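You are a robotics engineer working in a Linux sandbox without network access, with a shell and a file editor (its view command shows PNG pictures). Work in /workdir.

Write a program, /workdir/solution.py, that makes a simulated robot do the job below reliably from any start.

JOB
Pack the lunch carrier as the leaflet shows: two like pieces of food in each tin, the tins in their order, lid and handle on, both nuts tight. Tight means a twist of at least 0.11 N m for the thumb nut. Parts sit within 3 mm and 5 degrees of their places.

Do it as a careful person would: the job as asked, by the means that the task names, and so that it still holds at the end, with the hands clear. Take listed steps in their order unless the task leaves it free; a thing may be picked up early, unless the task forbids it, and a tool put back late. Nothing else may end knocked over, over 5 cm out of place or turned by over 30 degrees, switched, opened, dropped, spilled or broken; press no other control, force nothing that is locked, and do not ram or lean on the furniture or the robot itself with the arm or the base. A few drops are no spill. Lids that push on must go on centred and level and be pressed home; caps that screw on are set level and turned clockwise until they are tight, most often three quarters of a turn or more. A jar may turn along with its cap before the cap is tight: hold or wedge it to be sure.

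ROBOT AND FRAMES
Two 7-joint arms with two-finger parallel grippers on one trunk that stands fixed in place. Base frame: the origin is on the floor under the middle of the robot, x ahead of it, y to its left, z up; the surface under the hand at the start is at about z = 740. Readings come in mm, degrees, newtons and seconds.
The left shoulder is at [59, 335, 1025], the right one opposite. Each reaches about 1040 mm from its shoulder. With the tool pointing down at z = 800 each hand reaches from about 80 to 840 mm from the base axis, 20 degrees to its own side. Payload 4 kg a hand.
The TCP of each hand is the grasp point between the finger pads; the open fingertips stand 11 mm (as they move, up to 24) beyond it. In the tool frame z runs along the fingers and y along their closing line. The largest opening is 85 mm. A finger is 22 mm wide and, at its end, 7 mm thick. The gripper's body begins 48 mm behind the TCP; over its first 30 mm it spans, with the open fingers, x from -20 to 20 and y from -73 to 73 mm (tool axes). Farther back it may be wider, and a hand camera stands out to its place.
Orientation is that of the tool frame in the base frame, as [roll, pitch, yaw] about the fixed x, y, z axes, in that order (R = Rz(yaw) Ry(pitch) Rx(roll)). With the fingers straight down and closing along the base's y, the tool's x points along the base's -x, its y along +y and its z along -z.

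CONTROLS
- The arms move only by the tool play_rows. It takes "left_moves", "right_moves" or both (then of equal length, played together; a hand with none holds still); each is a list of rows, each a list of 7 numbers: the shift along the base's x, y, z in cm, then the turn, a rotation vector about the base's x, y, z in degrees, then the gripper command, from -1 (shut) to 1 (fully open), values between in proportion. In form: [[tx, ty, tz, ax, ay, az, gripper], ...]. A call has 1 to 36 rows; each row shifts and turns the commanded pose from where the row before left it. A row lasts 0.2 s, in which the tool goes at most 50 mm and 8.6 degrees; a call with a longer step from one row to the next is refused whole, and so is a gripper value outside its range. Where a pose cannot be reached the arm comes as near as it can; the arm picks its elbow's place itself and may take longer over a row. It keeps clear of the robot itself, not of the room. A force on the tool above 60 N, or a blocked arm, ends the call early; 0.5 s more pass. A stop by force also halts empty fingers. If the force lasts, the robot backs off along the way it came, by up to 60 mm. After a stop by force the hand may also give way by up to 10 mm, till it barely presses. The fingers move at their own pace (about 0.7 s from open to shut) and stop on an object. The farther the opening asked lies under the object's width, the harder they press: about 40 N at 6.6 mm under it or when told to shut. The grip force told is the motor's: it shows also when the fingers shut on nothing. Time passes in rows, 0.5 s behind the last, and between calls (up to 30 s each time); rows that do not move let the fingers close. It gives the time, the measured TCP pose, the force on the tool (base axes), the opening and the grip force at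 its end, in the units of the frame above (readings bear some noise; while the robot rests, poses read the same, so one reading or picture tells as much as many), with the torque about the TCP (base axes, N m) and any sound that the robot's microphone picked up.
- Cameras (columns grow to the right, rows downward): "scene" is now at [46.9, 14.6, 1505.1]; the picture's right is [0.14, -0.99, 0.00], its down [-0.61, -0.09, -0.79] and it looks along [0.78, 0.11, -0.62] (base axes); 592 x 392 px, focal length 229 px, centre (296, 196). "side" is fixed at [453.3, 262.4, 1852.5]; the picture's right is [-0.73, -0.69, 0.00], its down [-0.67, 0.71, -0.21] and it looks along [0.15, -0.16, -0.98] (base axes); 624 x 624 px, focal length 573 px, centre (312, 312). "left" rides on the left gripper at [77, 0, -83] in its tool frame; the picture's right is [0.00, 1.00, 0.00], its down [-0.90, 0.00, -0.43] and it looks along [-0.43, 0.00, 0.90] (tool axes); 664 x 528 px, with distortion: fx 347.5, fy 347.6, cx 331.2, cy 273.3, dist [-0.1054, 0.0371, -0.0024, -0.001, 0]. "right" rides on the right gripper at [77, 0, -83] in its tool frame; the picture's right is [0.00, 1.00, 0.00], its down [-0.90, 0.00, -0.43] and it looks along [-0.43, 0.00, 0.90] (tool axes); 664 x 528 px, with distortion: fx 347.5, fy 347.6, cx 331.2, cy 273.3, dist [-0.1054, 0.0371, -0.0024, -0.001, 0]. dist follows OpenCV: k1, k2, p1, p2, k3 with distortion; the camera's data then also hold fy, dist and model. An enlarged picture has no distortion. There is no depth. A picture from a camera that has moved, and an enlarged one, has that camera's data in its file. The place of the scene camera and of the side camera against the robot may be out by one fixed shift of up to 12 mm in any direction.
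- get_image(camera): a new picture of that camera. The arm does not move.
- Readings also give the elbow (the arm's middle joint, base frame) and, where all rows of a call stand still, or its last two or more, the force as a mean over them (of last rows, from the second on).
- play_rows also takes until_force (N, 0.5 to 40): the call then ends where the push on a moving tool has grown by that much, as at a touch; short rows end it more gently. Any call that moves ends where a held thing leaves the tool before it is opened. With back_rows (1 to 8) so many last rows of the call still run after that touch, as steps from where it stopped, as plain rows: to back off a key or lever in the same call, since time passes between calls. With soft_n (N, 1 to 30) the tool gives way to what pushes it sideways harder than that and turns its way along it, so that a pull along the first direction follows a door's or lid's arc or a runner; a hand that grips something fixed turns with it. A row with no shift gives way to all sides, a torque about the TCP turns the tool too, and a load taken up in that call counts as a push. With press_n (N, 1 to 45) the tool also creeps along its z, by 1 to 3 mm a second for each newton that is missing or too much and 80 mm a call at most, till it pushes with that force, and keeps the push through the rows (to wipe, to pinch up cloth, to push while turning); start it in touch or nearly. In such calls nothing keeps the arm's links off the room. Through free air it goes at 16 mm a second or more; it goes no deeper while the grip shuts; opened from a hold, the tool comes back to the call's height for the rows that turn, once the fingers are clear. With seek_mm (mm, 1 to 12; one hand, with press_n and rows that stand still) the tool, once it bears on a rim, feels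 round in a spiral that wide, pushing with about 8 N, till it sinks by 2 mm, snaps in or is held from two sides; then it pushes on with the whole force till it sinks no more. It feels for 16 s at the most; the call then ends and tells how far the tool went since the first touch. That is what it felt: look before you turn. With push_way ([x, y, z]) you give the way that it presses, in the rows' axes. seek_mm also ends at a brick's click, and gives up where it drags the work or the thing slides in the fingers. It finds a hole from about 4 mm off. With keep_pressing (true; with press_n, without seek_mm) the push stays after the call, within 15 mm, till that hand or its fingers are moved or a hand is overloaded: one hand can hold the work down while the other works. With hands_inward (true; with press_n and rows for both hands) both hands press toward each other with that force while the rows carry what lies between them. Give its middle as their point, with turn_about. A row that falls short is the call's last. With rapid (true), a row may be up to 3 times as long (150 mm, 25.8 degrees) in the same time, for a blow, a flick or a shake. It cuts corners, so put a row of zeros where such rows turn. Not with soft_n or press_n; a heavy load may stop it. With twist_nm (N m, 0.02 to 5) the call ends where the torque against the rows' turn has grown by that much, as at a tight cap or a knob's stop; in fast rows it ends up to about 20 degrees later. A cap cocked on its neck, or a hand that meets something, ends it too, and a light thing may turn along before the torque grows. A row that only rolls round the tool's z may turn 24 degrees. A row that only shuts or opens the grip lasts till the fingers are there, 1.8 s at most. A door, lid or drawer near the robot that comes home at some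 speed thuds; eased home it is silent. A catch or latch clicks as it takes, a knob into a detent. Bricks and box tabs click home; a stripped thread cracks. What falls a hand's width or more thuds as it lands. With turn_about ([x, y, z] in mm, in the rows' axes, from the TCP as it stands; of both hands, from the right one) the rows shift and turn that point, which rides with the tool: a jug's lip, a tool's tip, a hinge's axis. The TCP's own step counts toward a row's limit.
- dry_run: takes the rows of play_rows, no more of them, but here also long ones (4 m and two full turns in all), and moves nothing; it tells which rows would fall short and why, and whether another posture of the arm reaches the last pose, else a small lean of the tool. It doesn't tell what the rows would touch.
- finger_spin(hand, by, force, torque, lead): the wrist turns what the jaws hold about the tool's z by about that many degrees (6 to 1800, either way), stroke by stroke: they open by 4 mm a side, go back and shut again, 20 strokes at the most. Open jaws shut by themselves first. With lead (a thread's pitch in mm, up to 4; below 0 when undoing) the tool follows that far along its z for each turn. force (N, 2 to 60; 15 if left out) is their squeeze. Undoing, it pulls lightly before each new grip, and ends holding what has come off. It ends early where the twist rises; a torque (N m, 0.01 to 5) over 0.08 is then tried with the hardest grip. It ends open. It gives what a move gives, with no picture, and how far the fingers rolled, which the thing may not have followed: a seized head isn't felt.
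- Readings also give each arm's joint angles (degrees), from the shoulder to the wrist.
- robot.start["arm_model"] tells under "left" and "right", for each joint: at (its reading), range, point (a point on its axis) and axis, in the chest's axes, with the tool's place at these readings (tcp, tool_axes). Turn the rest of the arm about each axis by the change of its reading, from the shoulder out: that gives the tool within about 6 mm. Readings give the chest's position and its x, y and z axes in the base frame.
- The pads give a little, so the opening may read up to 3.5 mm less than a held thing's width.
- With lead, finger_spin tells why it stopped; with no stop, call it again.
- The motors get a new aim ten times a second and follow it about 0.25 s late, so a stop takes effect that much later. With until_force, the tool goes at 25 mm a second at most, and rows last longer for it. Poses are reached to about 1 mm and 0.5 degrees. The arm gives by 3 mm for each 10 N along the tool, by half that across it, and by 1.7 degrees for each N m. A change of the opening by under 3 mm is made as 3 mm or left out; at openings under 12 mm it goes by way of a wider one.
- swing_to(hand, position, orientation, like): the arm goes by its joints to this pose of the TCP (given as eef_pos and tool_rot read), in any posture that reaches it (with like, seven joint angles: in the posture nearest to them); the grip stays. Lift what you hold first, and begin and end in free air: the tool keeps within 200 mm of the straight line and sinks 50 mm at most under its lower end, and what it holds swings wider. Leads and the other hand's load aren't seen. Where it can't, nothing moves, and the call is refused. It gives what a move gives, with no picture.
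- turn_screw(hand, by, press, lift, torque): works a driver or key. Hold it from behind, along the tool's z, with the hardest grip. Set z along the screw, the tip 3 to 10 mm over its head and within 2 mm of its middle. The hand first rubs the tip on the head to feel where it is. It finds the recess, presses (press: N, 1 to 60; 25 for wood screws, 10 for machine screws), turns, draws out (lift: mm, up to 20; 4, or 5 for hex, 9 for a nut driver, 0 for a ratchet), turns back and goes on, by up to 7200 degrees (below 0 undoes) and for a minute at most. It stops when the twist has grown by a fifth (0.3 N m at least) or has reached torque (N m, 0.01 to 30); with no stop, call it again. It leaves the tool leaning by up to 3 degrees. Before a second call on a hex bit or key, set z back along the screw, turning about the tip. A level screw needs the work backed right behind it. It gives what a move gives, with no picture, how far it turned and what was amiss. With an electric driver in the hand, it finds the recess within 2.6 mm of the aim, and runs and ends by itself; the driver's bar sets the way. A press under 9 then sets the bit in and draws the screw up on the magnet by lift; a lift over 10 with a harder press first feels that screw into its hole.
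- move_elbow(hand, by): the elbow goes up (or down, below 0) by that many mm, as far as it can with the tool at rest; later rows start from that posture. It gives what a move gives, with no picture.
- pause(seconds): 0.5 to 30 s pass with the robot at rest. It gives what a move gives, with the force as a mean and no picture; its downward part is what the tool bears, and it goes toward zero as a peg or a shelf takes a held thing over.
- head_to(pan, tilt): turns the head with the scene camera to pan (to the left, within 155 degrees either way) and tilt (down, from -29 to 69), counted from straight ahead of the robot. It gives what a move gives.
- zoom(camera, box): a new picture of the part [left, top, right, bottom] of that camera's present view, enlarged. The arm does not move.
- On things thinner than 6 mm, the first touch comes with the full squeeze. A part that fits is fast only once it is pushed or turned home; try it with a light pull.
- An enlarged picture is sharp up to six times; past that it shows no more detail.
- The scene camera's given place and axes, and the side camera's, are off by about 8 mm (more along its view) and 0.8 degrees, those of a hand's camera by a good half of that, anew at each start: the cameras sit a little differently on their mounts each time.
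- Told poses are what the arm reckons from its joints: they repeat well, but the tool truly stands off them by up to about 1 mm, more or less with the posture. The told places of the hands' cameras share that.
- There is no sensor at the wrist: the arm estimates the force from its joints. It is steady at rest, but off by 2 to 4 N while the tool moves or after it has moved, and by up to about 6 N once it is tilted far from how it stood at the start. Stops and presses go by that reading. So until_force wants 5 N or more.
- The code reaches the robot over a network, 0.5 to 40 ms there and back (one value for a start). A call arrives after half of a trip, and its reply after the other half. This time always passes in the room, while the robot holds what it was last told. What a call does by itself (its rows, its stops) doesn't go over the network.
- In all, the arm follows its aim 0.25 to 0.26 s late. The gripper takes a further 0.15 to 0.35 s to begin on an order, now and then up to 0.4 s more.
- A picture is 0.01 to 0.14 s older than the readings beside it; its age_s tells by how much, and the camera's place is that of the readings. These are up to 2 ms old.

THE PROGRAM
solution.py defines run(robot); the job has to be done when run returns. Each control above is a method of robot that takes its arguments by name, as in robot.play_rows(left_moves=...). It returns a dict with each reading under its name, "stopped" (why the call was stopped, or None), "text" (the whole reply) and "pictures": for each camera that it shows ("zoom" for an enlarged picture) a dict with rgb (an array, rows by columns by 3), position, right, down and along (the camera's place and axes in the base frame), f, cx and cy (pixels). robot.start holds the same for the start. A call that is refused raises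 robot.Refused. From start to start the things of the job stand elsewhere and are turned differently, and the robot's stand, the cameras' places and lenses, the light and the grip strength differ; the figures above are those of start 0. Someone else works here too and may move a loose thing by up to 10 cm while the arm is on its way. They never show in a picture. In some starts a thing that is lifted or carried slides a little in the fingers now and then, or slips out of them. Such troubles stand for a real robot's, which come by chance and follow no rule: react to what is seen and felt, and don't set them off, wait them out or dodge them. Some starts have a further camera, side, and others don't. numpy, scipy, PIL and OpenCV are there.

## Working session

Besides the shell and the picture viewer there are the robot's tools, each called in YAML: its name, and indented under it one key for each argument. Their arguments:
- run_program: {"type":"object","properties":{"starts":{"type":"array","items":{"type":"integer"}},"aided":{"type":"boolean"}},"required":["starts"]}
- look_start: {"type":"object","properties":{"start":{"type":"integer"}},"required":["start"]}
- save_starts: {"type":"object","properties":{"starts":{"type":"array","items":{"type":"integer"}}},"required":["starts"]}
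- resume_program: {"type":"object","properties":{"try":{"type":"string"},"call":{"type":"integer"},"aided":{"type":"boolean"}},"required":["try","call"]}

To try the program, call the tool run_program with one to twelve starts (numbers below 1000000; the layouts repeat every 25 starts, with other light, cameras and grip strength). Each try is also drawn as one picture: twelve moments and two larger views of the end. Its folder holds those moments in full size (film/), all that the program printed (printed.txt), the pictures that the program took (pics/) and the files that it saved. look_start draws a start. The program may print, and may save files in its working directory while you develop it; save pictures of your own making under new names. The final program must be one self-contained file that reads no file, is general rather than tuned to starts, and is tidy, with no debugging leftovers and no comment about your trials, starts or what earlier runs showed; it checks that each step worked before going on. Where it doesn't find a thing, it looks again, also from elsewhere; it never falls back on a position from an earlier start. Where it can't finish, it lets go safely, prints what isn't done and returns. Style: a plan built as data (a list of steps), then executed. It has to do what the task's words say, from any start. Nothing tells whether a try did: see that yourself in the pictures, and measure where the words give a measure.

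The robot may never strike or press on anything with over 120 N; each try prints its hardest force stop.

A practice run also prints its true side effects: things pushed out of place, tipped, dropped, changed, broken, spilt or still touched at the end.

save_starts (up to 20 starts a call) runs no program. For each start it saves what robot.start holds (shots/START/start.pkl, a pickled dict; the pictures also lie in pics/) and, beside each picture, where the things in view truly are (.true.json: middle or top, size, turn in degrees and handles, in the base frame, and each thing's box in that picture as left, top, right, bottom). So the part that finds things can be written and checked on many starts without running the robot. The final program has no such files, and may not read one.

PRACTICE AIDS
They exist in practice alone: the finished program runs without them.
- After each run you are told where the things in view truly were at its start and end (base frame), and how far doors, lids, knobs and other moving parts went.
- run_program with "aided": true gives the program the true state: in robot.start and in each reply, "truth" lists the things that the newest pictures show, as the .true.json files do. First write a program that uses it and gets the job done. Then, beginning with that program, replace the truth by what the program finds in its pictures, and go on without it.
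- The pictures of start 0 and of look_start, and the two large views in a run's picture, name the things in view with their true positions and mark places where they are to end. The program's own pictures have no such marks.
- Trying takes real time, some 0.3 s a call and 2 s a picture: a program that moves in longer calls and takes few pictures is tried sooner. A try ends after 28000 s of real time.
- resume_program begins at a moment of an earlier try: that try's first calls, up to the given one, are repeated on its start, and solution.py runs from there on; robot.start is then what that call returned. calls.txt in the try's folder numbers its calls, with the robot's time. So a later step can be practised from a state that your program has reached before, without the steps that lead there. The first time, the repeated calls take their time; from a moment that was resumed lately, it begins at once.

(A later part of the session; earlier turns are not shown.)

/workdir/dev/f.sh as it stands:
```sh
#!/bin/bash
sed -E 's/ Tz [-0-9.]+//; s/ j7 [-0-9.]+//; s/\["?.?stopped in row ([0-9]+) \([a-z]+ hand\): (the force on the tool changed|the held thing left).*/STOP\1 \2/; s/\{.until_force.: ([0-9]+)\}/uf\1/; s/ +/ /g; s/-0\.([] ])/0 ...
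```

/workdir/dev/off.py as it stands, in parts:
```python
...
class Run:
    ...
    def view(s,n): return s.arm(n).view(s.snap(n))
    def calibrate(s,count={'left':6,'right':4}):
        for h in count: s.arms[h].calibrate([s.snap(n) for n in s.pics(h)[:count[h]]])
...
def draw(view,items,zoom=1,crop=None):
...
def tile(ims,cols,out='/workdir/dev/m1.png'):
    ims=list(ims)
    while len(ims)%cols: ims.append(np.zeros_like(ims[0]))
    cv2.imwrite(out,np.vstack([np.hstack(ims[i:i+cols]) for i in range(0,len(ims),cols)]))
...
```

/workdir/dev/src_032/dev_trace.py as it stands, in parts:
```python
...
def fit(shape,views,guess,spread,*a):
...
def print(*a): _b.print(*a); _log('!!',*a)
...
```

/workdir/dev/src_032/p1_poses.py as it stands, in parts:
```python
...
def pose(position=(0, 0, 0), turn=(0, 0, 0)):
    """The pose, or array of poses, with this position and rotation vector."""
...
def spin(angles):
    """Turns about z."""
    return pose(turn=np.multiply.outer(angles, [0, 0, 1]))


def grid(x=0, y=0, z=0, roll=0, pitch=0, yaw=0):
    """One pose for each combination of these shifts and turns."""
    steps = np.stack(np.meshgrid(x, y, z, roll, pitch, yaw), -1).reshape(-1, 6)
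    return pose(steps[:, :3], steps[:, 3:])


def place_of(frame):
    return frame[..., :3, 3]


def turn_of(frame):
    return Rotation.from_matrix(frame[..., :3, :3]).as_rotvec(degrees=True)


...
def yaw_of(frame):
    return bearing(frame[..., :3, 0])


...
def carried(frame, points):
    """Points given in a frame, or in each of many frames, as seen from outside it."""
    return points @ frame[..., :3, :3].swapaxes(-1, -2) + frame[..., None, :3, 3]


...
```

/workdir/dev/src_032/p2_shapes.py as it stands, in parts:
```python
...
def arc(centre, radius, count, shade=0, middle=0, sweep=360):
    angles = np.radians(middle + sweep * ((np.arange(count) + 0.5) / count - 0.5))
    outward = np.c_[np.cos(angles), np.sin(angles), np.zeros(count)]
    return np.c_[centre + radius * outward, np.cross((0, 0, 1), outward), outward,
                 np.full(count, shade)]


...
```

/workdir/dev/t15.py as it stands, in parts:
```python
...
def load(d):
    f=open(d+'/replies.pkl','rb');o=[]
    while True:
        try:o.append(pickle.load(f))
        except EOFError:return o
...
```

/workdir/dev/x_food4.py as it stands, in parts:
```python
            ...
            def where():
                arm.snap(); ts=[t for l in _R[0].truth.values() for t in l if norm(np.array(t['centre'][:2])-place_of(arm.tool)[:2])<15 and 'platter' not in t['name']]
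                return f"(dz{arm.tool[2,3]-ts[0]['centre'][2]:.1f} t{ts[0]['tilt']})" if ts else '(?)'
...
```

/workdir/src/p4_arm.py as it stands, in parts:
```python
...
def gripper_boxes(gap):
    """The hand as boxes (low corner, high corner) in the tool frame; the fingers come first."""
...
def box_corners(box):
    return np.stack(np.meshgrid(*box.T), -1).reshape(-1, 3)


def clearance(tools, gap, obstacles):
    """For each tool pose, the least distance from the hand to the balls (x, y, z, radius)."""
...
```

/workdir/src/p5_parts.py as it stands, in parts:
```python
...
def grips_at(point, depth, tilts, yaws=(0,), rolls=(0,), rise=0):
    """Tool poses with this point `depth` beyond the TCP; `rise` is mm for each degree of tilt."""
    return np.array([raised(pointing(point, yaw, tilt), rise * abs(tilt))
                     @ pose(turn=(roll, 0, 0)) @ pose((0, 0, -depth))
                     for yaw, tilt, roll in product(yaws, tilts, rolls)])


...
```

```bash
cd /workdir && export OMP_NUM_THREADS=1; python3 - <<'E'
exec(open('dev/off.py').read())
R=Run('033_start67'); R.calibrate()
ims=[]
for n in (321,323): v=R.view(n); ims.append(draw(v,[],1))
R=Run('033_start62'); R.calibrate()
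for n in (328,330): v=R.view(n); ims.append(draw(v,[],1))
tile(ims,2)
E
sed -n 455,472p runs/033_start62/log.txt | dev/f.sh 200
```

```text
 look handle v1 q0.81 [ 847.8 -173.7 766.1] y59.8 t4.0 d[-0.8 0.1 0.6][ 0 0.2 -0.5] | err [0.9 0.4 1.6] yaw 1.8 ttilt 0
 #319 r 461.4 n16 [675.2 77.9 966.9] [164. -15.8 73.2] [ 2.2 -1.2 -1.3] g 17.7 44.8 
 look handle v1 q0.87 [678. 79.5 907.8] y70.4 t0.0 d[-0.6 -0.5 0.8][ 0 0.1 -2.6] | err [0 0.6 0.8] yaw 0.4 ttilt 0
 look handle v1 q0.77 [680.8 78.5 907.8] y72.5 t4.1 d[-0.8 0.1 0.7][-0.1 0.2 -0.5] | err [0.7 0.2 0.7] yaw 2.5 ttilt 0
 follow shape v1 q0.75 [618.6 154.7 740.2] y-109.9 t0.0 d[-0.1 0 -0.3][0 0 -0.5] | err [-0.4 0.7 0.2] yaw -0.9 ttilt 0
 #321 r 464.4 n8 [616.2 153.3 953.4] [164. -15.9 73.2] [ 2.4 -1.2 0.9] g 17.7 44.6 
 look handle v1 q0.26 [618.2 155.6 894.5] y73.0 t0.4 d[-0.2 0.4 1. ][0 -0.3 0 ] | err [-0.8 1.4 2. ] yaw 3.0 ttilt 0
 look handle v1 q0.72 [621.4 153.8 895.5] y72.2 t3.9 d[-0.5 -0.1 0.1][ 0.1 0.6 -0.7] | err [0.5 0.7 3. ] yaw 2.2 ttilt 0
 aim shape v2 q0.80 [618.6 154.8 740.1] y-109.9 t0.0 d[0 0 -0.1][0 0 0.] | err [-0.4 0.8 0.1] yaw -0.9 ttilt 0
 aim rods_s v2 q0.69 [619. 155.3 740.1] y-109.4 t0.0 d[-0.7 0.3 0 ][0 0 0.4] | err [0. 1.3 0.1] yaw -0.4 ttilt 0
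 #323 r 466.0 n2 [616.8 153.6 948.4] [168.1 -16.1 70.3] [ 0.5 -2.6 -0.6] g 17.7 44.9 
 #324 r 467.9 n7 [617.2 154.7 943.1] [167.9 -16.4 70.8] [ 1.6 -0.1 -0.9] g 17.7 44.8 uf9 STOP7 the force on the tool changed
 look handle v1 q0.38 [619.3 157.1 883.9] y70.3 t0.3 d[ 0.4 -0.1 -1.2][0 0.4 -0.6] | err [0.2 2.3 0.9] yaw 2.3 ttilt 4
 look handle v1 q0.64 [617.6 152.9 893.8] y69.9 t5.5 d[-0.1 -0.1 0 ][ 0.6 -0.5 0.2] | err [-1.1 0.8 10.6] yaw 1.9 ttilt 4
 look handle v1 q0.61 [617.6 152.9 893.7] y70.1 t5.5 d[ 0 -0.1 -0.1][0 0 0.1] | err [-1. 0.8 10.6] yaw 2.1 ttilt 4
 look handle v1 q0.61 [617.6 152.9 893.7] y70.1 t5.5 d[ 0 -0.1 -0.1][0 0 0.1] | err [-1. 0.8 10.6] yaw 2.1 ttilt 4
 #327 r 471.7 n8 [678.6 60.9 958.3] [169.4 -21.6 70.3] [-0.6 -2. -1.4] g 17.7 44.4 
 look handle v1 q0.79 [679.1 63.9 908.8] y69.9 t0.5 d[ 0.1 0.3 -0.3][ 0.3 -0.2 -0.1] | err [-0.6 -0.2 10.8] yaw 1.9 ttilt 5
```

View /workdir/dev/m1.png

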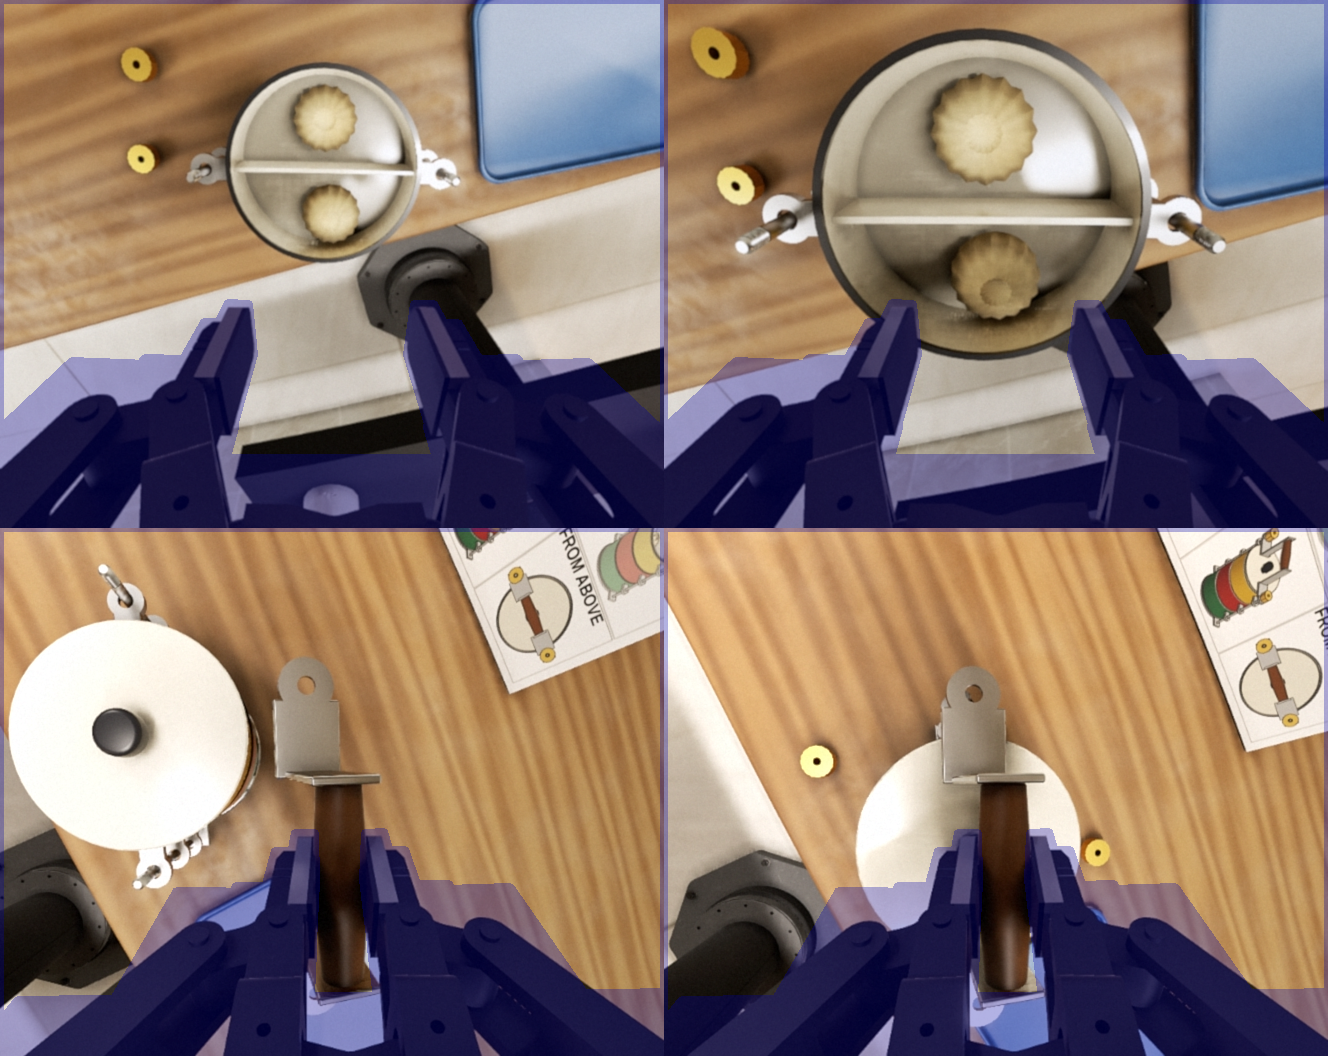

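```bash
cd /workdir && export OMP_NUM_THREADS=1; cat > dev/t44.py <<'E'
exec(open('dev/off.py').read())
def room(fx,fy,gap,offs,tier=0):
    z0=7+40*tier
    wall=np.vstack([arc((0,0,z0+z),57+5,120)[:,:3] for z in (20,38)]); wall=np.c_[wall,np.full(len(wall),5)]
    div=np.array([(x,0,z0+31,1.5) for x in range(-56,57,4)])
    food=np.vstack([arc((fx,fy,z0+4+10),21-5,30)[:,:3]]); food=np.c_[food,np.full(len(food),5)]
    rods=np.array([(75*s,0,z,3) for s in (1,-1) for z in range(40,146,7)])
    tool=pose((fx,fy,z0+4))@spin(90)@grips_at((0,0,3),22,(0,))[0]
    tools=tool@offs
    c=clearance(tools,gap,np.vstack([wall,div,food,rods])); k=c.argmax(); return c[k],offs[k]
for gap,offs,nm in ((56,grid(),'plain'),(56,grid(np.arange(-6,7,3),np.arange(-6,7,2),yaw=np.arange(-30,31,6)),'56'),(50,grid(np.arange(-6,7,3),np.arange(-3,4,1.5),yaw=np.arange(-30,31,6)),'50'),(50,grid(np.arange(-9,10,3),np.arange(-3,4,1.5),yaw=np.arange(-42,43,6)),'50w'),(47,grid(np.arange(-9,10,3),np.arange(-3,4,1.5),yaw=np.arange(-42,43,6)),'47w')):
    print(nm)
    for fy in (23,26,29,32,35):
        print(fy,' '.join('%5.1f'%room(fx,fy,gap,offs)[0] for fx in range(0,29,4) if np.hypot(fx,fy)<36.5))
E
time python3 dev/t44.py
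```

```text
plain
23  -0.8  -1.2  -1.8  -4.5  -5.0  -5.0  -5.0  -5.0
26  -1.2  -1.2  -3.4  -5.0  -5.0  -5.0  -5.0
29  -1.2  -1.7  -4.3  -5.0  -5.0  -5.0
32  -1.2  -3.8  -5.0  -5.0  -5.0
35  -2.9  -5.0  -5.0
56
23   0.9   0.9   0.7  -1.0  -1.2  -1.2  -2.3  -3.0
26  -0.2  -0.2  -0.3  -1.0  -1.2  -1.2  -2.3
29  -0.8  -0.8  -0.9  -1.1  -1.2  -1.2
32  -1.2  -1.2  -1.2  -1.2  -1.2
35  -1.2  -1.2  -1.2
50
23   2.7   1.3   0.3  -1.5  -1.5  -2.4  -2.7  -3.0
26   1.1   0.8   0.3  -1.5  -1.6  -2.4  -2.7
29  -0.5  -0.6  -0.8  -1.6  -2.1  -2.4
32  -1.9  -2.0  -2.2  -2.3  -2.4
35  -2.3  -2.3  -2.4
50w
23   2.7   1.5   0.3  -1.5  -1.5  -1.7  -2.4  -2.4
26   2.7   1.3   0.3  -1.5  -1.5  -1.7  -2.4
29   1.1   0.8   0.3  -1.5  -1.5  -2.2
32  -0.5  -0.6  -0.8  -1.6  -2.1
35  -1.9  -2.0  -2.2
47w
23   2.6   1.5   0.3  -0.7  -1.5  -1.5  -2.8  -2.9
26   2.6   1.6   0.9  -0.7  -1.5  -1.5  -2.8
29   2.0   1.6   1.1  -0.7  -1.5  -2.0
32   0.4   0.3  -0.0  -1.2  -1.7
35  -1.4  -1.6  -1.9
real	0m8.709s
user	0m7.263s
sys	0m1.416s
```

```bash
cd /workdir && export OMP_NUM_THREADS=1; cat > dev/t44.py <<'E'
exec(open('dev/off.py').read())
def room(fx,fy,gap,offs,tier=0):
    z0=7+40*tier
    rods=np.array([(75*s,0,z,3) for s in (1,-1) for z in range(40,146,7)])
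    tool=pose((fx,fy,z0+4))@spin(90)@grips_at((0,0,3),22,(0,))[0]
    tools=tool@offs
    outline=np.vstack([box_corners(b) for b in gripper_boxes(gap)[[0,1,4,5]]])
    p=carried(tools,outline)[...,:2]
    c=np.minimum(57-norm(p,axis=-1),p[...,1]-1.5).min(axis=1)
    c=np.minimum(c,gap/2-21-np.abs(place_of(inv(tools)@pose((fx,fy,0)))[:,1]))
    c=np.where(clearance(tools,gap,rods)>1,c,-20)
    k=c.argmax(); return c[k],offs[k]
for gap,offs,nm in ((56,grid(),'plain'),(56,grid(np.arange(-6,7,3),np.arange(-6,7,2),yaw=np.arange(-30,31,6)),'56'),(50,grid(np.arange(-6,7,3),np.arange(-3,4,1.5),yaw=np.arange(-30,31,6)),'50'),(50,grid(np.arange(-9,10,3),np.arange(-3,4,1.5),yaw=np.arange(-42,43,6)),'50w'),(47,grid(np.arange(-9,10,3),np.arange(-3,4,1.5),yaw=np.arange(-42,43,6)),'47w')):
    print(nm)
    for fy in (23,26,29,32,35):
        print(fy,' '.join('%5.1f'%room(fx,fy,gap,offs)[0] for fx in range(0,29,4) if np.hypot(fx,fy)<36.5))
E
time python3 dev/t44.py
```

```text
plain
23   4.8   1.5  -1.8  -5.3 -20.0 -20.0 -20.0 -20.0
26   3.0  -0.2  -3.5  -6.8 -10.2 -13.7 -17.2
29   1.0  -2.0  -5.2  -8.5 -11.8 -15.2
32  -1.0  -4.0  -7.0 -10.2 -13.5
35  -3.1  -6.0  -8.9
56
23   6.5   4.8   3.4   1.9   0.5  -0.9  -9.5 -13.8
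26   6.5   4.8   3.6   1.9   0.7  -0.9  -4.6
29   4.8   4.4   3.4   2.4   0.7  -0.9
32   3.0   3.0   2.2   2.2   0.7
35   1.0   1.0   0.5
50
23   4.0   4.0   4.0   1.8   1.0  -1.5  -9.3 -15.5
26   4.0   4.0   4.0   2.5   1.2  -0.2  -4.9
29   4.0   4.0   3.8   2.5   1.2  -0.2
32   4.0   3.4   3.8   3.0   1.2
35   3.2   2.8   2.5
50w
23   4.0   4.0   4.0   1.8   1.0  -1.5  -4.7 -15.5
26   4.0   4.0   4.0   2.5   1.2  -0.2  -4.7
29   4.0   4.0   3.8   2.5   1.2  -0.2
32   4.0   4.0   3.8   3.0   1.2
35   4.0   3.4   3.6
47w
23   2.5   2.5   2.5   1.8   1.0  -1.2  -4.6 -14.1
26   2.5   2.5   2.5   2.2   1.1  -0.4  -3.7
29   2.5   2.5   2.5   2.3   1.8  -0.1
32   2.5   2.5   2.3   2.1   1.8
35   2.5   2.5   2.4
real	0m1.433s
user	0m1.263s
sys	0m0.163s
```

```bash
cd /workdir && for r in 033_start73 032_start57 029_start24 029_start17; do n=$(grep -n "kibbeh does not sit" runs/$r/log.txt | head -1 | cut -d: -f1); echo $r; sed -n "$((n-18)),$((n-1))p" runs/$r/log.txt | grep -v "inspect shape\|look <lambd.*XXX" | dev/f.sh 150 | head -14; done
```

```text
033_start73
 look <lambd v1 q0.30 [605.2 70.9 834.1] y152.8 t0.2 d[0. 0 0.1][0 0 0.] | err [ 4.2 -2.2 4.1] yaw -43.2 ttilt 1
 aim shape v2 q0.81 [631. 57.7 739.7] y-117.6 t0.0 d[-0.2 -0.2 -0.3][0 0 0] | err [ 0 0.7 -0.3] yaw 0.4 ttilt 0
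 aim shape v2 q0.81 [631. 57.7 739.7] y-117.6 t0.0 d[0. 0 0.][0 0 0] | err [ 0 0.7 -0.3] yaw 0.4 ttilt 0
 #252 r 386.5 n2 [605.3 71. 846.1] [179.6 -0.3 -27.8] [-0.1 -1.5 -0.9] g 40.8 6.2 
 #253 r 388.8 n9 [606.1 71.5 813.7] [-179.9 0.1 -27.3] [-0.1 0.1 3.9] g 40.8 7.1 uf6 
 #254 r 389.6 n1 [606. 71.7 813.4] [180. -0.4 -27.8] [ 0.1 -1.4 6.1] g 40.8 6.3 uf6 
 #255 r 391.3 n2 [605.9 71.6 813.4] [180. -0.4 -27.8] [ 0.6 -0.6 0 ] g 49.9 0.0 
 #256 r 392.4 n3 [605.2 70.5 853. ] [180. -0.4 -27.8] [-0.5 -0.1 -1.4] g 49.9 0.0 
 #257 r 393.4 n2 [605.8 71.4 858.8] [180. -0.4 -27.8] [ 0 0.4 -1.1] g 49.9 0.1 
 #259 r 395.8 n9 [602.4 73.8 960.8] [180. -0.4 -27.8] [-0.8 -0.4 1. ] g 49.9 0.0 
 inspect <lambd v2 q0.77 [602.1 73.2 790.7] y152.2 t0.0 d[-0.3 0.5 0 ][0 0 0] | err [ 0.1 -0.8 0.2] yaw -43.8 ttilt 0
 #261 r 397.8 n6 [582.2 101.9 961.6] [180. -0.4 -27.8] [ 0.3 -0.9 -0.7] g 49.9 0.0 
 inspect <lambd v3 q0.80 [602. 73.3 790.8] y152.2 t0.0 d[ 0.1 0 0 ][ 0 0. 0] | err [ 0 -0.7 0.3] yaw -43.8 ttilt 0
 #263 r 400.1 n7 [600.2 32.3 961.5] [180. -0.4 -27.8] [ 1.2 -1.3 -0.4] g 49.9 0.2 
032_start57
 #200 l 285.2 n8 [630.9 92.7 859.4] [-179. -0.7 -23.2] [ 1. 1.9 -0.9] g 40.9 8.9 
 look <lambd v1 q0.81 [630.7 93.2 835.1] y157.0 t4.8 d[ 0 0 -0.2][0 0 0.] | err [-0.5 -0.3 -2.9] yaw 71.0 ttilt 5
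 look <lambd v1 q0.81 [630.8 93.2 835.1] y157.0 t4.8 d[ 0 0 0.7][0. 0 0.] | err [-0.4 -0.4 -3. ] yaw 71.0 ttilt 5
 aim shape v2 q0.70 [604.1 104.5 740. ] y67.0 t0.0 d[0 0.3 -0.2][0. 0 0.2] | err [-0.9 -0.5 0 ] yaw 0.0 ttilt 0
 aim shape v2 q0.70 [604.1 104.5 740. ] y67.0 t0.0 d[ 0 0. 0][0 0 0.] | err [-0.9 -0.5 0 ] yaw 0.0 ttilt 0
 #202 l 286.4 n2 [631.7 92.1 853.4] [-179. -0.7 -23.2] [ 0.7 1.3 -1.1] g 40.9 8.5 
 #203 l 288.7 n9 [630. 93.6 818.6] [-179.2 -0.4 -22.9] [ 1.3 1.4 -0.3] g 40.9 8.6 uf6 
 #204 l 290.0 n2 [630. 93.7 818.6] [-179.2 -0.4 -22.9] [1.4 1.4 0 ] g 50.0 0.1 
 #205 l 291.1 n3 [630.3 93.1 863.6] [-179.2 -0.4 -22.9] [ 0.7 0 -0.3] g 50.0 0.0 
 #207 l 293.4 n9 [626. 93.1 962.1] [-179.2 -0.4 -22.9] [ 0.6 0.5 -1.2] g 50.0 0.1 
 inspect <lambd v2 q0.84 [628.6 94.8 791. ] y157.3 t0.0 d[-0.2 -0.1 0 ][0 0 0] | err [-0.4 -0.2 0.5] yaw 79.3 ttilt 0
 #209 l 295.4 n6 [625.1 136.1 960.7] [-179.2 -0.4 -22.9] [-0.3 0.6 -0.1] g 50.0 0.2 
 inspect <lambd v3 q0.87 [628.7 94.8 791. ] y157.3 t0.0 d[-0.1 -0.1 0 ][0 0 0.] | err [-0.3 -0.2 0.5] yaw 79.3 ttilt 0
 #211 l 297.6 n7 [625.8 51.2 962. ] [-179.2 -0.3 -22.9] [ 0.2 1.5 -0.5] g 50.0 0.0 
029_start24
 #226 l 330.9 n8 [646.2 106.9 861.6] [-178.4 -2.4 -19.6] [0. 0.4 1. ] g 40.5 10.5 
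 look <lambd v1 q0.73 [646.8 107.4 837.3] y160.4 t9.8 d[0. 0 0.5][0 0 0.] | err [-0.6 0.5 -1.9] yaw 78.4 ttilt 10
 look <lambd v1 q0.73 [646.8 107.4 837.3] y160.4 t9.8 d[0. 0 0.5][0 0 0.] | err [-0.6 0.5 -1.9] yaw 78.4 ttilt 10
 aim shape v2 q0.72 [621.7 116.2 740.1] y69.6 t0.0 d[0.2 0.3 0 ][ 0 0. 0] | err [-0.3 0.2 0.1] yaw -0.4 ttilt 0
 aim shape v2 q0.72 [621.7 116.2 740.1] y69.6 t0.0 d[0 0 0.][ 0 0. 0] | err [-0.3 0.2 0.1] yaw -0.4 ttilt 0
 #228 l 332.0 n2 [645.5 106.7 854.5] [-178. -2.1 -19.6] [0.3 0 0.7] g 40.5 10.6 
 #229 l 334.3 n9 [645.9 106.7 819.7] [-178. -2.1 -20.1] [0.6 0.8 2.2] g 40.5 10.5 uf6 
 #230 l 335.6 n2 [645.9 106.7 819.7] [-178. -2.1 -20.1] [0.6 0.8 2.6] g 50.4 0.1 
 #231 l 336.7 n3 [645.8 106.2 864.7] [-178. -2.1 -20.1] [ 0.6 0.6 -0.1] g 50.4 0.1 
 #233 l 339.0 n9 [636.5 105.4 961.7] [-178. -2.1 -20.1] [-0.2 0.2 0.5] g 50.4 0.0 
 inspect <lambd v2 q0.81 [645.8 107.7 791.1] y159.9 t0.0 d[ 0.7 -0.1 0 ][0 0 0.] | err [0.8 0.7 0.6] yaw 69.9 ttilt 0
 #235 l 340.9 n6 [636.6 146. 961.7] [-178. -2.1 -20.1] [-0.3 0.1 0.4] g 50.4 0.1 
 inspect <lambd v3 q0.85 [645.8 107.7 791. ] y159.9 t0.0 d[ 0 0 0][0 0 0.] | err [0.8 0.7 0.5] yaw 69.9 ttilt 0
 #237 l 343.0 n7 [636.4 62.7 961.4] [-178. -2.1 -20.1] [0.8 0.6 1.3] g 50.4 0.0 
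029_start17
 #210 l 314.9 n8 [601.2 184.7 858.9] [-179.4 -1.5 -16.2] [-1.4 -0.4 -1.2] g 40.7 9.4 
 look <lambd v1 q0.80 [601.4 184.9 834.8] y163.5 t5.0 d[0 0 -0.5][ 0 0 0] | err [-0.7 0.5 -3.3] yaw 84.5 ttilt 5
 look <lambd v1 q0.80 [601.5 184.9 834.6] y163.5 t5.0 d[0 0 0.3][ 0 0 0] | err [-0.6 0.5 -3.4] yaw 84.5 ttilt 5
 aim shape v2 q0.80 [630.4 176.5 739.4] y-106.5 t0.0 d[-0.1 -0.1 -0.1][ 0 0 0.] | err [ 0.4 0.5 -0.6] yaw 0.5 ttilt 0
 aim shape v2 q0.80 [630.4 176.5 739.4] y-106.5 t0.0 d[ 0 0. 0][ 0 0 0.] | err [ 0.4 0.5 -0.6] yaw 0.5 ttilt 0
 #212 l 316.0 n2 [601.9 184.1 852.7] [-179. -1.4 -16.2] [-1.1 -0.6 -1.2] g 40.7 9.6 
 #213 l 318.4 n9 [599.9 186.1 817.4] [-179. -1.3 -16.2] [-1.5 1.1 0.1] g 40.7 9.3 uf6 
 #214 l 319.7 n2 [600.1 185.2 817.5] [-179.4 -1.6 -16.2] [-1.6 1.5 0.2] g 49.9 0.0 
 #215 l 320.8 n3 [600.2 185.5 862.7] [-179.2 -1.8 -16.2] [-1.8 1.3 -2.1] g 49.9 0.1 
 #217 l 323.1 n9 [592.7 186.2 960.4] [-179.2 -1.8 -16.2] [-0.6 1.3 -0.1] g 49.9 0.0 
 inspect <lambd v2 q0.76 [599.9 185.6 790.4] y163.6 t0.0 d[1.5 0.9 0 ][0 0 0.] | err [-0.1 0.6 -0.1] yaw 87.6 ttilt 0
 #219 l 325.1 n6 [592.5 227.2 961. ] [-179.1 -1.7 -15.9] [-0.3 0 -1. ] g 49.9 0.1 
 inspect <lambd v3 q0.79 [600. 185.6 790.8] y163.6 t0.0 d[ 1.4 0 0 ][0 0 0.] | err [0 0.6 0.3] yaw 87.6 ttilt 0
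 #221 l 327.3 n7 [593.8 142.9 960.4] [-179.1 -1.7 -15.9] [-1.2 -0.4 -1.7] g 49.9 0.0 
```

```bash
cd /workdir && export OMP_NUM_THREADS=1; cat dev/judge.py; python3 dev/judge.py 033 | cut -c1-220;  python3 dev/judge.py 032 | cut -c1-220; cat dev/t38.py
```

```text
"""judge.py RUNPREFIX: errors of the parts against the frame in the last aided truth"""
import sys,glob,numpy as np
sys.path.insert(0,'/workdir/dev')
from scr import load,wrap
SEAT={'vine':[(0,29),(0,-29)],'kibbeh':[(0,29),(0,-29)],'biscuit':[(0,29),(0,-29)],'green':[(0,0)],'red':[(0,0)],'yellow':[(0,0)],'lid':[(0,0)],'handle':[(0,0)],'nut':[(75,0),(-75,0)]}
def errs(T):
    c=[t for t in T if 'frame' in t['name']]
    if not c: return {}
    c=c[0]; a=np.radians(c['yaw']); R=np.array([[np.cos(a),np.sin(a)],[-np.sin(a),np.cos(a)]]); out={}
    for t in T:
        for k,ss in SEAT.items():
            if k in t['name']:
                p=R@(np.array(t['centre'][:2])-c['centre'][:2]); i=int(np.argmin([np.hypot(*(p-s)) for s in ss]))
                if np.hypot(*(p-ss[i]))<25: out[k,i]=(p-ss[i],t['tilt'],t['centre'][2])
    return out
if __name__=='__main__':
  for d in sorted(glob.glob(f'/workdir/runs/{sys.argv[1]}*')):
    R=load(d.split('/')[-1]); H={}
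    for n,name,k,o in R:
        if name=='get_image':
            for key,v in errs(o.get('truth') or []).items(): H.setdefault(key,[]).append(v)
    s=''
    for key,v in H.items():
        e=np.mean([x[0] for x in v[-8:]],0); m=np.hypot(*e)
        s+=f" {key[0][0] if key[0] not in('kibbeh',) else 'k'}{m:.1f}"+(f"/t{v[-1][1]:.0f}" if v[-1][1]>1 else '')+('*' if m>2.7 or v[-1][1]>4 else '')
    print(d.split('/')[-1],s)
033_start62  g1.0 v3.3* v8.1* r1.0 k11.0* k5.9* y1.4 b7.8* b5.9* l1.0 h1.4 n0.5 n0.6
033_start63  g1.4 v0.4 v1.0 r0.0 k0.6 k0.6 y1.0 b0.7 b1.9 l1.0 h1.0 n0.7 n0.1
033_start64  g1.0 v1.1 v0.4 r1.0 k0.4 k0.8 y1.4 b1.7 b1.9 l1.0 h1.0 n0.6 n0.3
033_start65  g1.0 v1.0 v0.1 r1.0 k1.3 k1.0 y0.0 b1.0 b0.1 l1.0 h1.4 n0.3 n0.7
033_start66  g1.0 v1.0 v2.1 r0.0 k1.3 k1.2 y0.0 b0.9 b0.2 l1.0 h1.4 n0.2 n0.3
033_start67  g1.0 v2.2 v2.1 r1.0 k5.9* k1.2 y2.0/t5* b6.3/t5* b8.3/t5*
033_start68  g1.0 v1.2 v0.9 r1.0 k1.7 k1.6 y1.8 b3.0* b1.9 l2.2 h1.6 n0.2 n0.8
033_start69  g1.1 v1.4 v1.6 r0.1 k1.9 k1.6 y0.0 b2.3 b2.4 l0.9 h0.9 n0.8 n0.1
033_start70  g1.0 v1.2 v0.2 r0.0 k2.1 k0.2 y1.4 b2.2 b1.1 l1.4 h1.0 n1.0 n0.5
033_start71  g1.0 v1.9 v1.5 r1.4 k1.9 k1.9 y1.0 b0.9 b2.3 l2.0 h1.1 n0.6 n0.7
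033_start72  g1.4 v8.3* v16.2* r1.0 k22.8* k21.1* y1.4 b7.4* b18.4* l2.8* h6.1/t7* n0.7 n2.0
033_start73  g0.0 v0.2 v1.4 r1.0 k1.2 k1.8 y1.0 b1.8 b1.4 l1.0 h2.0/t2 n0.2 n4.2/t56*
032_start50  g2.2 v3.4* v2.1 r1.4 k1.4 k0.9 y1.4 b2.1 b2.3 l2.2 h1.0 n0.5 n1.2
032_start51  g1.4 v1.4 v0.8 r1.0 k0.5 k1.7 y0.0 b1.8 b1.4 l1.4 h0.1 n1.0 n0.3
032_start52  g1.4 v1.9 v0.9 r0.0 k1.9 k0.9 y1.0 b1.3 b1.7 l2.2 h1.4 n0.7 n0.7
032_start53  g1.4 v1.5 v2.2 r0.0 k0.7 k0.4 y1.4 b0.9 b0.7 l1.4 h0.8 n0.7 n0.5
032_start54  g1.0 v0.3 v1.0 r1.4 k1.3 k1.0 y1.0 b0.7 b0.3 l1.4 h1.0 n0.6 n0.8
032_start55  g2.0 v0.6 v0.8 r1.0 k0.7 k0.8 y1.0 b0.7 b3.5* l1.0 h1.4 n0.5 n0.4
032_start56  g1.0 v1.0 v0.1 r0.0 k0.9 k0.4 y1.0 b1.9 b1.1 l2.2 h2.0 n0.6 n0.2
032_start57  g0.0 v1.4 v0.7 r0.0 k1.3 k1.0 y1.0 b1.8 b1.5 l2.2 h1.0 n0.7 n0.3
032_start58  g1.0 v0.6 v0.6 r1.0 k1.1 k1.0 y1.0 b1.9 b0.4 l2.1 h1.4 n1.1 n0.4
032_start59  g1.0 v1.1 v0.5 r2.2 k4.0* k2.5 y1.0 b1.8 b1.1 l0.0 h1.4 n14.6/t8* n1.8
032_start60  g1.4 v0.9 v0.5 r0.0 k0.9 k0.9 y1.4 b0.7 b1.8 l2.2 h1.0 n0.6 n0.3
032_start61  g1.4 v1.5 v1.6 r1.4 k2.5 k3.0* y1.0 b1.6 b3.0* l1.4 h1.0 n0.3 n0.3
"""t38.py RUN key...: food error at the end of each step"""
import sys,re,numpy as np
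sys.path.insert(0,'/workdir/dev')
from scr import load
from judge import errs
d=sys.argv[1]; R=load(d); steps=[(int(m[2]),m[1]) for m in re.finditer(r'== (.*) #(\d+) t',open(f'/workdir/runs/{d}/log.txt').read())]
H={}
for n,name,k,o in R:
    if name=='get_image':
        i=max(j for j,(m,_) in enumerate(steps) if m<n) if n>steps[0][0] else 0
        for key,v in errs(o.get('truth') or []).items():
            if key[0] in sys.argv[2:]: H.setdefault(key,{})[i]=v[0]
print(d,' '.join(f'{i}:{t.split()[-1][:4]}' for i,(m,t) in enumerate(steps)))
for key,h in H.items(): print('  ',key,' '.join(f'{i}({e[0]:.0f},{e[1]:.0f})' for i,e in h.items()).replace('-0','0'))
```

```bash
cd /workdir && ls start0/pics shots/0/pics; python3 - <<'E'
import json
d=json.load(open('shots/0/pics/000_side.true.json'))
print(d.keys())
for k,v in d.items():
    if k!='things': print(k,str(v)[:1500])
for t in d['things']: print({k:v for k,v in t.items() if k!='box'})
E
```

```text
shots/0/pics:
000_left.json
000_left.png
000_left.true.json
000_right.json
000_right.png
000_right.true.json
000_scene.json
000_scene.png
000_scene.true.json
000_side.json
000_side.png
000_side.true.json

start0/pics:
000_left.json
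000_left.png
000_right.json
000_right.png
000_scene.json
000_scene.png
000_side.json
000_side.png
dict_keys(['time_s', 'things'])
time_s 0.0
{'name': 'carrier frame', 'centre': [735.0, 100.0, 813.0], 'size': [168.0, 126.0, 147.0], 'yaw': -90.0, 'tilt': 0, 'foot_top_z': [740.0, 886.0]}
{'name': 'green tin', 'centre': [587.0, 306.0, 760.0], 'size': [169.0, 121.0, 40.0], 'yaw': -75.0, 'tilt': 0, 'foot_top_z': [740.0, 780.0]}
{'name': 'stuffed vine leaf', 'centre': [575.0, -245.0, 755.0], 'size': [43.0, 43.0, 22.0], 'yaw': -10.0, 'tilt': 0, 'foot_top_z': [744.0, 765.0]}
{'name': 'stuffed vine leaf', 'centre': [645.0, -95.0, 755.0], 'size': [43.0, 43.0, 22.0], 'yaw': 30.0, 'tilt': 0, 'foot_top_z': [744.0, 765.0]}
{'name': 'red tin', 'centre': [618.0, 531.0, 760.0], 'size': [169.0, 121.0, 40.0], 'yaw': 19.0, 'tilt': 0, 'foot_top_z': [740.0, 780.0]}
{'name': 'kibbeh dome', 'centre': [575.0, -95.0, 757.0], 'size': [43.0, 43.0, 27.0], 'yaw': -90.0, 'tilt': 0, 'foot_top_z': [744.0, 771.0]}
{'name': 'kibbeh dome', 'centre': [645.0, -170.0, 757.0], 'size': [43.0, 43.0, 27.0], 'yaw': 70.0, 'tilt': 0, 'foot_top_z': [744.0, 771.0]}
{'name': 'yellow tin', 'centre': [836.0, 301.0, 760.0], 'size': [169.0, 121.0, 40.0], 'yaw': -78.0, 'tilt': 0, 'foot_top_z': [740.0, 780.0]}
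{'name': 'semolina biscuit', 'centre': [575.0, -170.0, 755.0], 'size': [43.0, 43.0, 22.0], 'yaw': -50.0, 'tilt': 0, 'foot_top_z': [744.0, 766.0]}
{'name': 'semolina biscuit', 'centre': [645.0, -245.0, 755.0], 'size': [43.0, 43.0, 22.0], 'yaw': 110.0, 'tilt': 0, 'foot_top_z': [744.0, 766.0]}
{'name': 'carrier lid', 'centre': [827.0, -78.0, 754.0], 'size': [120.0, 120.0, 29.0], 'yaw': 79.0, 'tilt': 0, 'foot_top_z': [740.0, 769.0]}
{'name': 'carrier handle', 'centre': [854.0, -225.0, 771.0], 'size': [175.0, 30.0, 62.0], 'yaw': -28.0, 'tilt': 0, 'foot_top_z': [740.0, 802.0]}
{'name': 'thumb nut', 'centre': [706.0, 338.0, 748.0], 'size': [25.0, 25.0, 16.0], 'yaw': -123.0, 'tilt': 0, 'foot_top_z': [740.0, 756.0]}
{'name': 'thumb nut', 'centre': [619.0, 68.0, 748.0], 'size': [25.0, 25.0, 16.0], 'yaw': -17.0, 'tilt': 0, 'foot_top_z': [740.0, 756.0]}
{'name': 'blue platter', 'centre': [610.0, -170.0, 746.0], 'size': [250.0, 160.0, 12.0], 'yaw': -90.0, 'tilt': 0, 'foot_top_z': [740.0, 752.0]}
```

View /workdir/start0/pics/000_side.png

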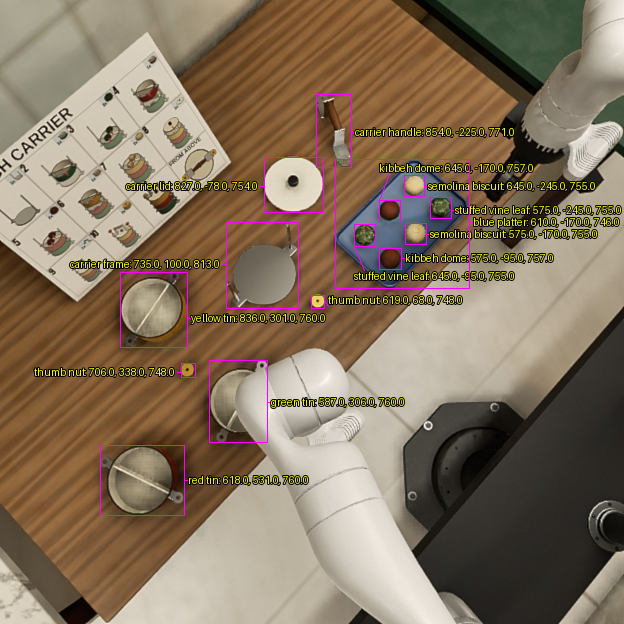

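```bash
cd /workdir && export OMP_NUM_THREADS=1; python3 - <<'E'
exec(open('dev/off.py').read())
R=Run('033_start62'); R.calibrate()
ims=[]
for n in (322,328):
    v=R.view(n); T=[t for t in R.rep[n][2]['truth'] if 'handle' in t['name']][0]; print(T)
    c=np.array(T['centre']); res=[]
    for dz in (-12,-8,-4,0,4,8,12):
      for p in (-8,-4,0,4,8):
        for r in (-4,0,4):
          g=pose(c+(0,0,dz))@spin(70)@pose(turn=(r,p,0))@pose((0,0,-31))
          f,q=fit(handle_shape,[v],g,(3,1,2,2,3,1.5)); res.append((q,f))
    res.sort(key=lambda x:-x[0]); seen=[]
    for q,f in res:
        if all(norm(place_of(f)-place_of(s))>3 for s in seen) and len(seen)<3:
            seen.append(f); print(n,round(q,2),carried(f,np.array([[0,0,31]]))[0]-c,turn_of(spin(-yaw_of(f))@f), 'bar in tool',place_of(inv(v.tool)@f@pose((0,0,52))))
    for f in seen[:2]: ims.append(draw(v,[(handle_shape,f)],2)[200:1000,400:950])
tile(ims,4)
E
sed -n 484,510p runs/033_start62/log.txt | dev/f.sh 160; n=$(grep -n "^!! pack the handle" runs/033_start69/log.txt | sed -n 2p | cut -d: -f1);  sed -n "$((n-10)),$((n+8))p" runs/033_start69/log.txt | dev/f.sh 200
```

```text
{'name': 'carrier handle', 'centre': [619.0, 154.0, 924.0], 'size': [175.0, 30.0, 62.0], 'yaw': 70.0, 'tilt': 0, 'foot_top_z': [893.0, 956.0]}
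322 0.8 [0.01 0.9  1.53] [-0.22  0.04  0.  ] bar in tool [0.38 0.06 7.57]
322 0.75 [ 0.61  0.75 -1.82] [ 0.52 -0.88  0.  ] bar in tool [-0.83  0.03 10.82]
322 0.74 [-0.7   0.92  6.89] [-0.83  1.43  0.01] bar in tool [2.18 0.61 2.46]
{'name': 'carrier handle', 'centre': [680.0, 64.0, 929.0], 'size': [175.0, 30.0, 62.0], 'yaw': 68.0, 'tilt': 5, 'foot_top_z': [894.0, 965.0]}
328 0.91 [0.07 0.74 1.07] [ 3.92 -2.34  0.08] bar in tool [ 0.3  -0.02  8.1 ]
328 0.9 [-0.57  0.26  6.65] [ 3.43 -1.09  0.03] bar in tool [2.17 0.38 2.8 ]
328 0.84 [ 0.81  0.92 -2.26] [ 4.08 -3.13  0.11] bar in tool [-0.82  0.08 11.34]
 #333 r 478.2 n2 [616.8 153.1 944.1] [169.6 -23.8 71.9] [ 1.5 -1.5 -0.4] g 18.4 44.6 
 #334 r 479.1 n2 [620.5 152.5 958. ] [169. -24.7 72.1] [-0.4 -1.5 -0.4] g 18.4 45.2 
 look handle v1 q0.29 [622.3 158.1 909.1] y70.8 t2.7 d[0.4 0.2 0.1][-0.6 0.3 -0.8] | err [-0.6 1.9 10. ] yaw 3.8 ttilt 4
 look handle v1 q0.62 [625.7 154.6 894.7] y70.6 t1.8 d[-0.2 0.2 0.7][ 0.2 -0.1 -0.5] | err [ 2.8 -0.1 -4.3] yaw 3.6 ttilt 4
== pack the handle #335 t479.1 cpu42
 look handle v1 q0.62 [625.2 154.7 894.9] y70.2 t2.5 d[-0.1 0.5 0.3][-0.7 0 -0.4] | err [ 1.9 0.2 -4.1] yaw 3.2 ttilt 4
 look handle v1 q0.60 [625.6 154.5 895.1] y70.6 t0.7 d[-0.1 0 0.4][1.1 0 0. ] | err [ 3.3 -0.4 -3.9] yaw 3.6 ttilt 4
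 #337 r 482.9 n8 [661.8 62. 972.5] [171.7 -24.9 71.1] [ 2. -1.7 0.1] g 18.4 44.0 
 look handle v1 q0.71 [664.1 65.3 909.7] y70.5 t0.3 d[-0.1 0.4 0.6][-0.9 0.2 -0.2] | err [ 1.9 1.3 -3.3] yaw 3.5 ttilt 6
 look handle v1 q0.68 [664.6 65.1 909.7] y70.9 t1.7 d[-0.1 -0.1 0.6][1.1 0.1 0.2] | err [ 3.4 0.7 -3.3] yaw 3.9 ttilt 6
 follow shape v1 q0.75 [618.9 154.7 740.3] y-110.4 t0.0 d[ 0.9 -0.2 0.2][0 0 -0.7] | err [-1.1 0.7 0.3] yaw -0.4 ttilt 0
 follow nut_sh v1 q0.18 [539.1 250.1 740. ] y-0.0 t0.0 d[ 0.8 0.4 0 ][0 0 0.] | err [0.1 2.1 0 ] yaw 44.0 ttilt 0
 #339 r 486.2 n8 [617. 151.5 956.4] [171.7 -24.8 70.2] [ 0.5 -2.4 0.1] g 18.4 44.4 
 look handle v1 q0.58 [619.3 154.6 893.2] y69.5 t0.2 d[-0.1 0.3 0.2][-0.8 0 -0.3] | err [ 1.3 0.5 -3.8] yaw 3.5 ttilt 6
 look handle v1 q0.58 [619.6 154.4 893.4] y69.9 t1.8 d[-0.1 0 0.4][ 1. 0 0.] | err [ 2.5 0 -3.6] yaw 3.9 ttilt 6
 aim shape v2 q0.79 [618.9 154.6 740.2] y-110.4 t0.0 d[ 0.1 0 -0.1][0 0 0] | err [-1.1 0.6 0.2] yaw -0.4 ttilt 0
 aim rods_s v2 q0.59 [620.6 155.6 740.2] y-108.9 t0.0 d[0 -0.2 0 ][ 0 0 0.] | err [0.6 1.6 0.2] yaw 1.1 ttilt 0
 #341 r 488.0 n2 [618.9 152.5 953.5] [172.1 -24.5 71.2] [ 1.9 0.1 -0.6] g 18.4 45.0 
 #342 r 490.0 n7 [617.8 153.4 942.3] [171.4 -24.9 72.1] [2.5 1.3 3.6] g 18.4 44.7 uf9 
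 look handle v1 q0.62 [619.6 154.5 878.8] y71.0 t1.9 d[-2.3 0.3 -0.1][-0.7 2.2 -0.6] | err [ 1.9 0.5 -4.2] yaw 4.0 ttilt 6
 look handle v1 q0.62 [619.7 154.3 879.4] y71.2 t2.6 d[0.3 0 0.4][ 1. -0.7 -0.1] | err [ 2.9 0.1 -3.7] yaw 4.2 ttilt 6
 #344 r 491.7 n2 [618.6 154.7 940. ] [171.3 -25.2 72.1] [ 0.3 -0.2 11.3] g 18.4 45.3 uf11 
 look handle v1 q0.26 [621.9 160.1 877. ] y72.1 t2.2 d[1.8 0.4 0.3][-0.5 -1.6 0.5] | err [ 2.4 3. -4. ] yaw 5.1 ttilt 7
 look handle v1 q0.63 [618. 153.1 885.3] y70.3 t5.3 d[ 0.1 0.3 -0.2][-0.7 -0.1 -0.5] | err [-0.1 -0.3 4.1] yaw 3.3 ttilt 7
 look handle v1 q0.60 [617.8 153.2 884.7] y70.0 t5.3 d[ 0.1 0.2 -0.6][-0.1 0 -0.3] | err [-0.3 0 3.6] yaw 3.0 ttilt 7
 look handle v1 q0.58 [618.3 153.5 882.7] y70.0 t5.0 d[-0.3 0.1 -0.8][-0.2 -0.3 -0.3] | err [0.1 0.1 1.6] yaw 3.0 ttilt 7
 #347 r 495.5 n8 [678.9 45.2 954.7] [171.6 -29.9 73. ] [ 0.5 -1.1 -0.8] g 18.4 44.4 
 look handle v1 q0.77 [434.7 240.9 916. ] y74.2 t9.1 d[-0.4 0 -0.3][ 0.5 -0.1 0.2] | err [-1.5 0.3 9.6] yaw 2.2 ttilt 4
 follow shape v1 q0.76 [548.1 260.3 740.6] y-107.2 t0.0 d[-0.6 -0.2 0.4][ 0 0 -0.2] | err [-0.9 1.3 0.6] yaw 0.8 ttilt 0
 follow nut_sh v1 q0.89 [660.2 377.9 740. ] y-0.0 t0.0 d[-0.8 -0.3 0 ][ 0 0 0] | err [-0.8 1.9 0 ] yaw -29.0 ttilt 0
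 #371 r 555.2 n8 [547.5 258.5 946.4] [173.7 -18.4 70.3] [ 1. 1.2 -0.8] g 18.5 32.9 
 look handle v1 q0.32 [548.1 260.2 894.3] y72.5 t0.9 d[-0.1 0.2 -0.3][-0.2 0.6 -0.1] | err [0.2 1.7 9.3] yaw 3.5 ttilt 5
 look handle v1 q0.64 [548. 260.9 898.8] y71.1 t12.8 d[0.2 0.1 0.1][-0.5 0.6 -0.4] | err [ 2.4 8.3 13. ] yaw 2.1 ttilt 5
 aim shape v2 q0.79 [548.6 260.2 740.2] y-107.2 t0.0 d[-0.1 0.5 -0.4][ 0 0. 0] | err [-0.4 1.2 0.2] yaw 0.8 ttilt 0
 aim rods_s v2 q0.58 [548.2 260.4 740.2] y-107.6 t0.0 d[0 -0.5 0 ][ 0 0. -0.4] | err [-0.8 1.4 0.2] yaw 0.4 ttilt 0
 #373 r 557.3 n3 [544.1 253. 945.8] [173.2 -32.2 71.9] [5.5 7.4 5.1] g 18.5 32.6 
 #374 r 558.2 n2 [545. 251.4 946.2] [173.9 -32.3 71.8] [ 3.1 10.4 14.5] g 18.5 32.5 
!! pack the handle: the right arm fell short
 #375 r 559.1 n2 [544.1 248.9 946.9] [174. -31.6 71.7] [2.6 6. 8.9] g 18.5 32.5 
 #376 r 560.0 n2 [544.5 249.4 946.8] [174.3 -31.3 71.7] [2. 4.8 3.1] g 18.5 32.8 
!! pack the handle: the right arm fell short
 #377 r 561.0 n2 [544.5 247. 947.6] [174.5 -30.9 71.5] [ 1.7 4.6 -4.3] g 18.5 32.8 
 #378 r 561.9 n2 [545.1 248.2 955.7] [174.1 -31.4 71.8] [ 0.3 0.3 -1.8] g 18.5 33.0 
 look handle v1 q0.10 [548.6 260.6 909.7] y72.5 t1.3 d[-0.2 0 -0.1][-0.7 1.5 -0.3] | err [ 2.7 9.3 14.7] yaw 3.5 ttilt 5
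 look handle v1 q0.23 [547.6 265.6 903.1] y74.2 t15.5 d[ 0 -0.3 0.1][ 0.6 0.1 0 ] | err [1.3 5.3 7. ] yaw 5.2 ttilt 5
== pack the handle #379 t561.9 cpu64
```

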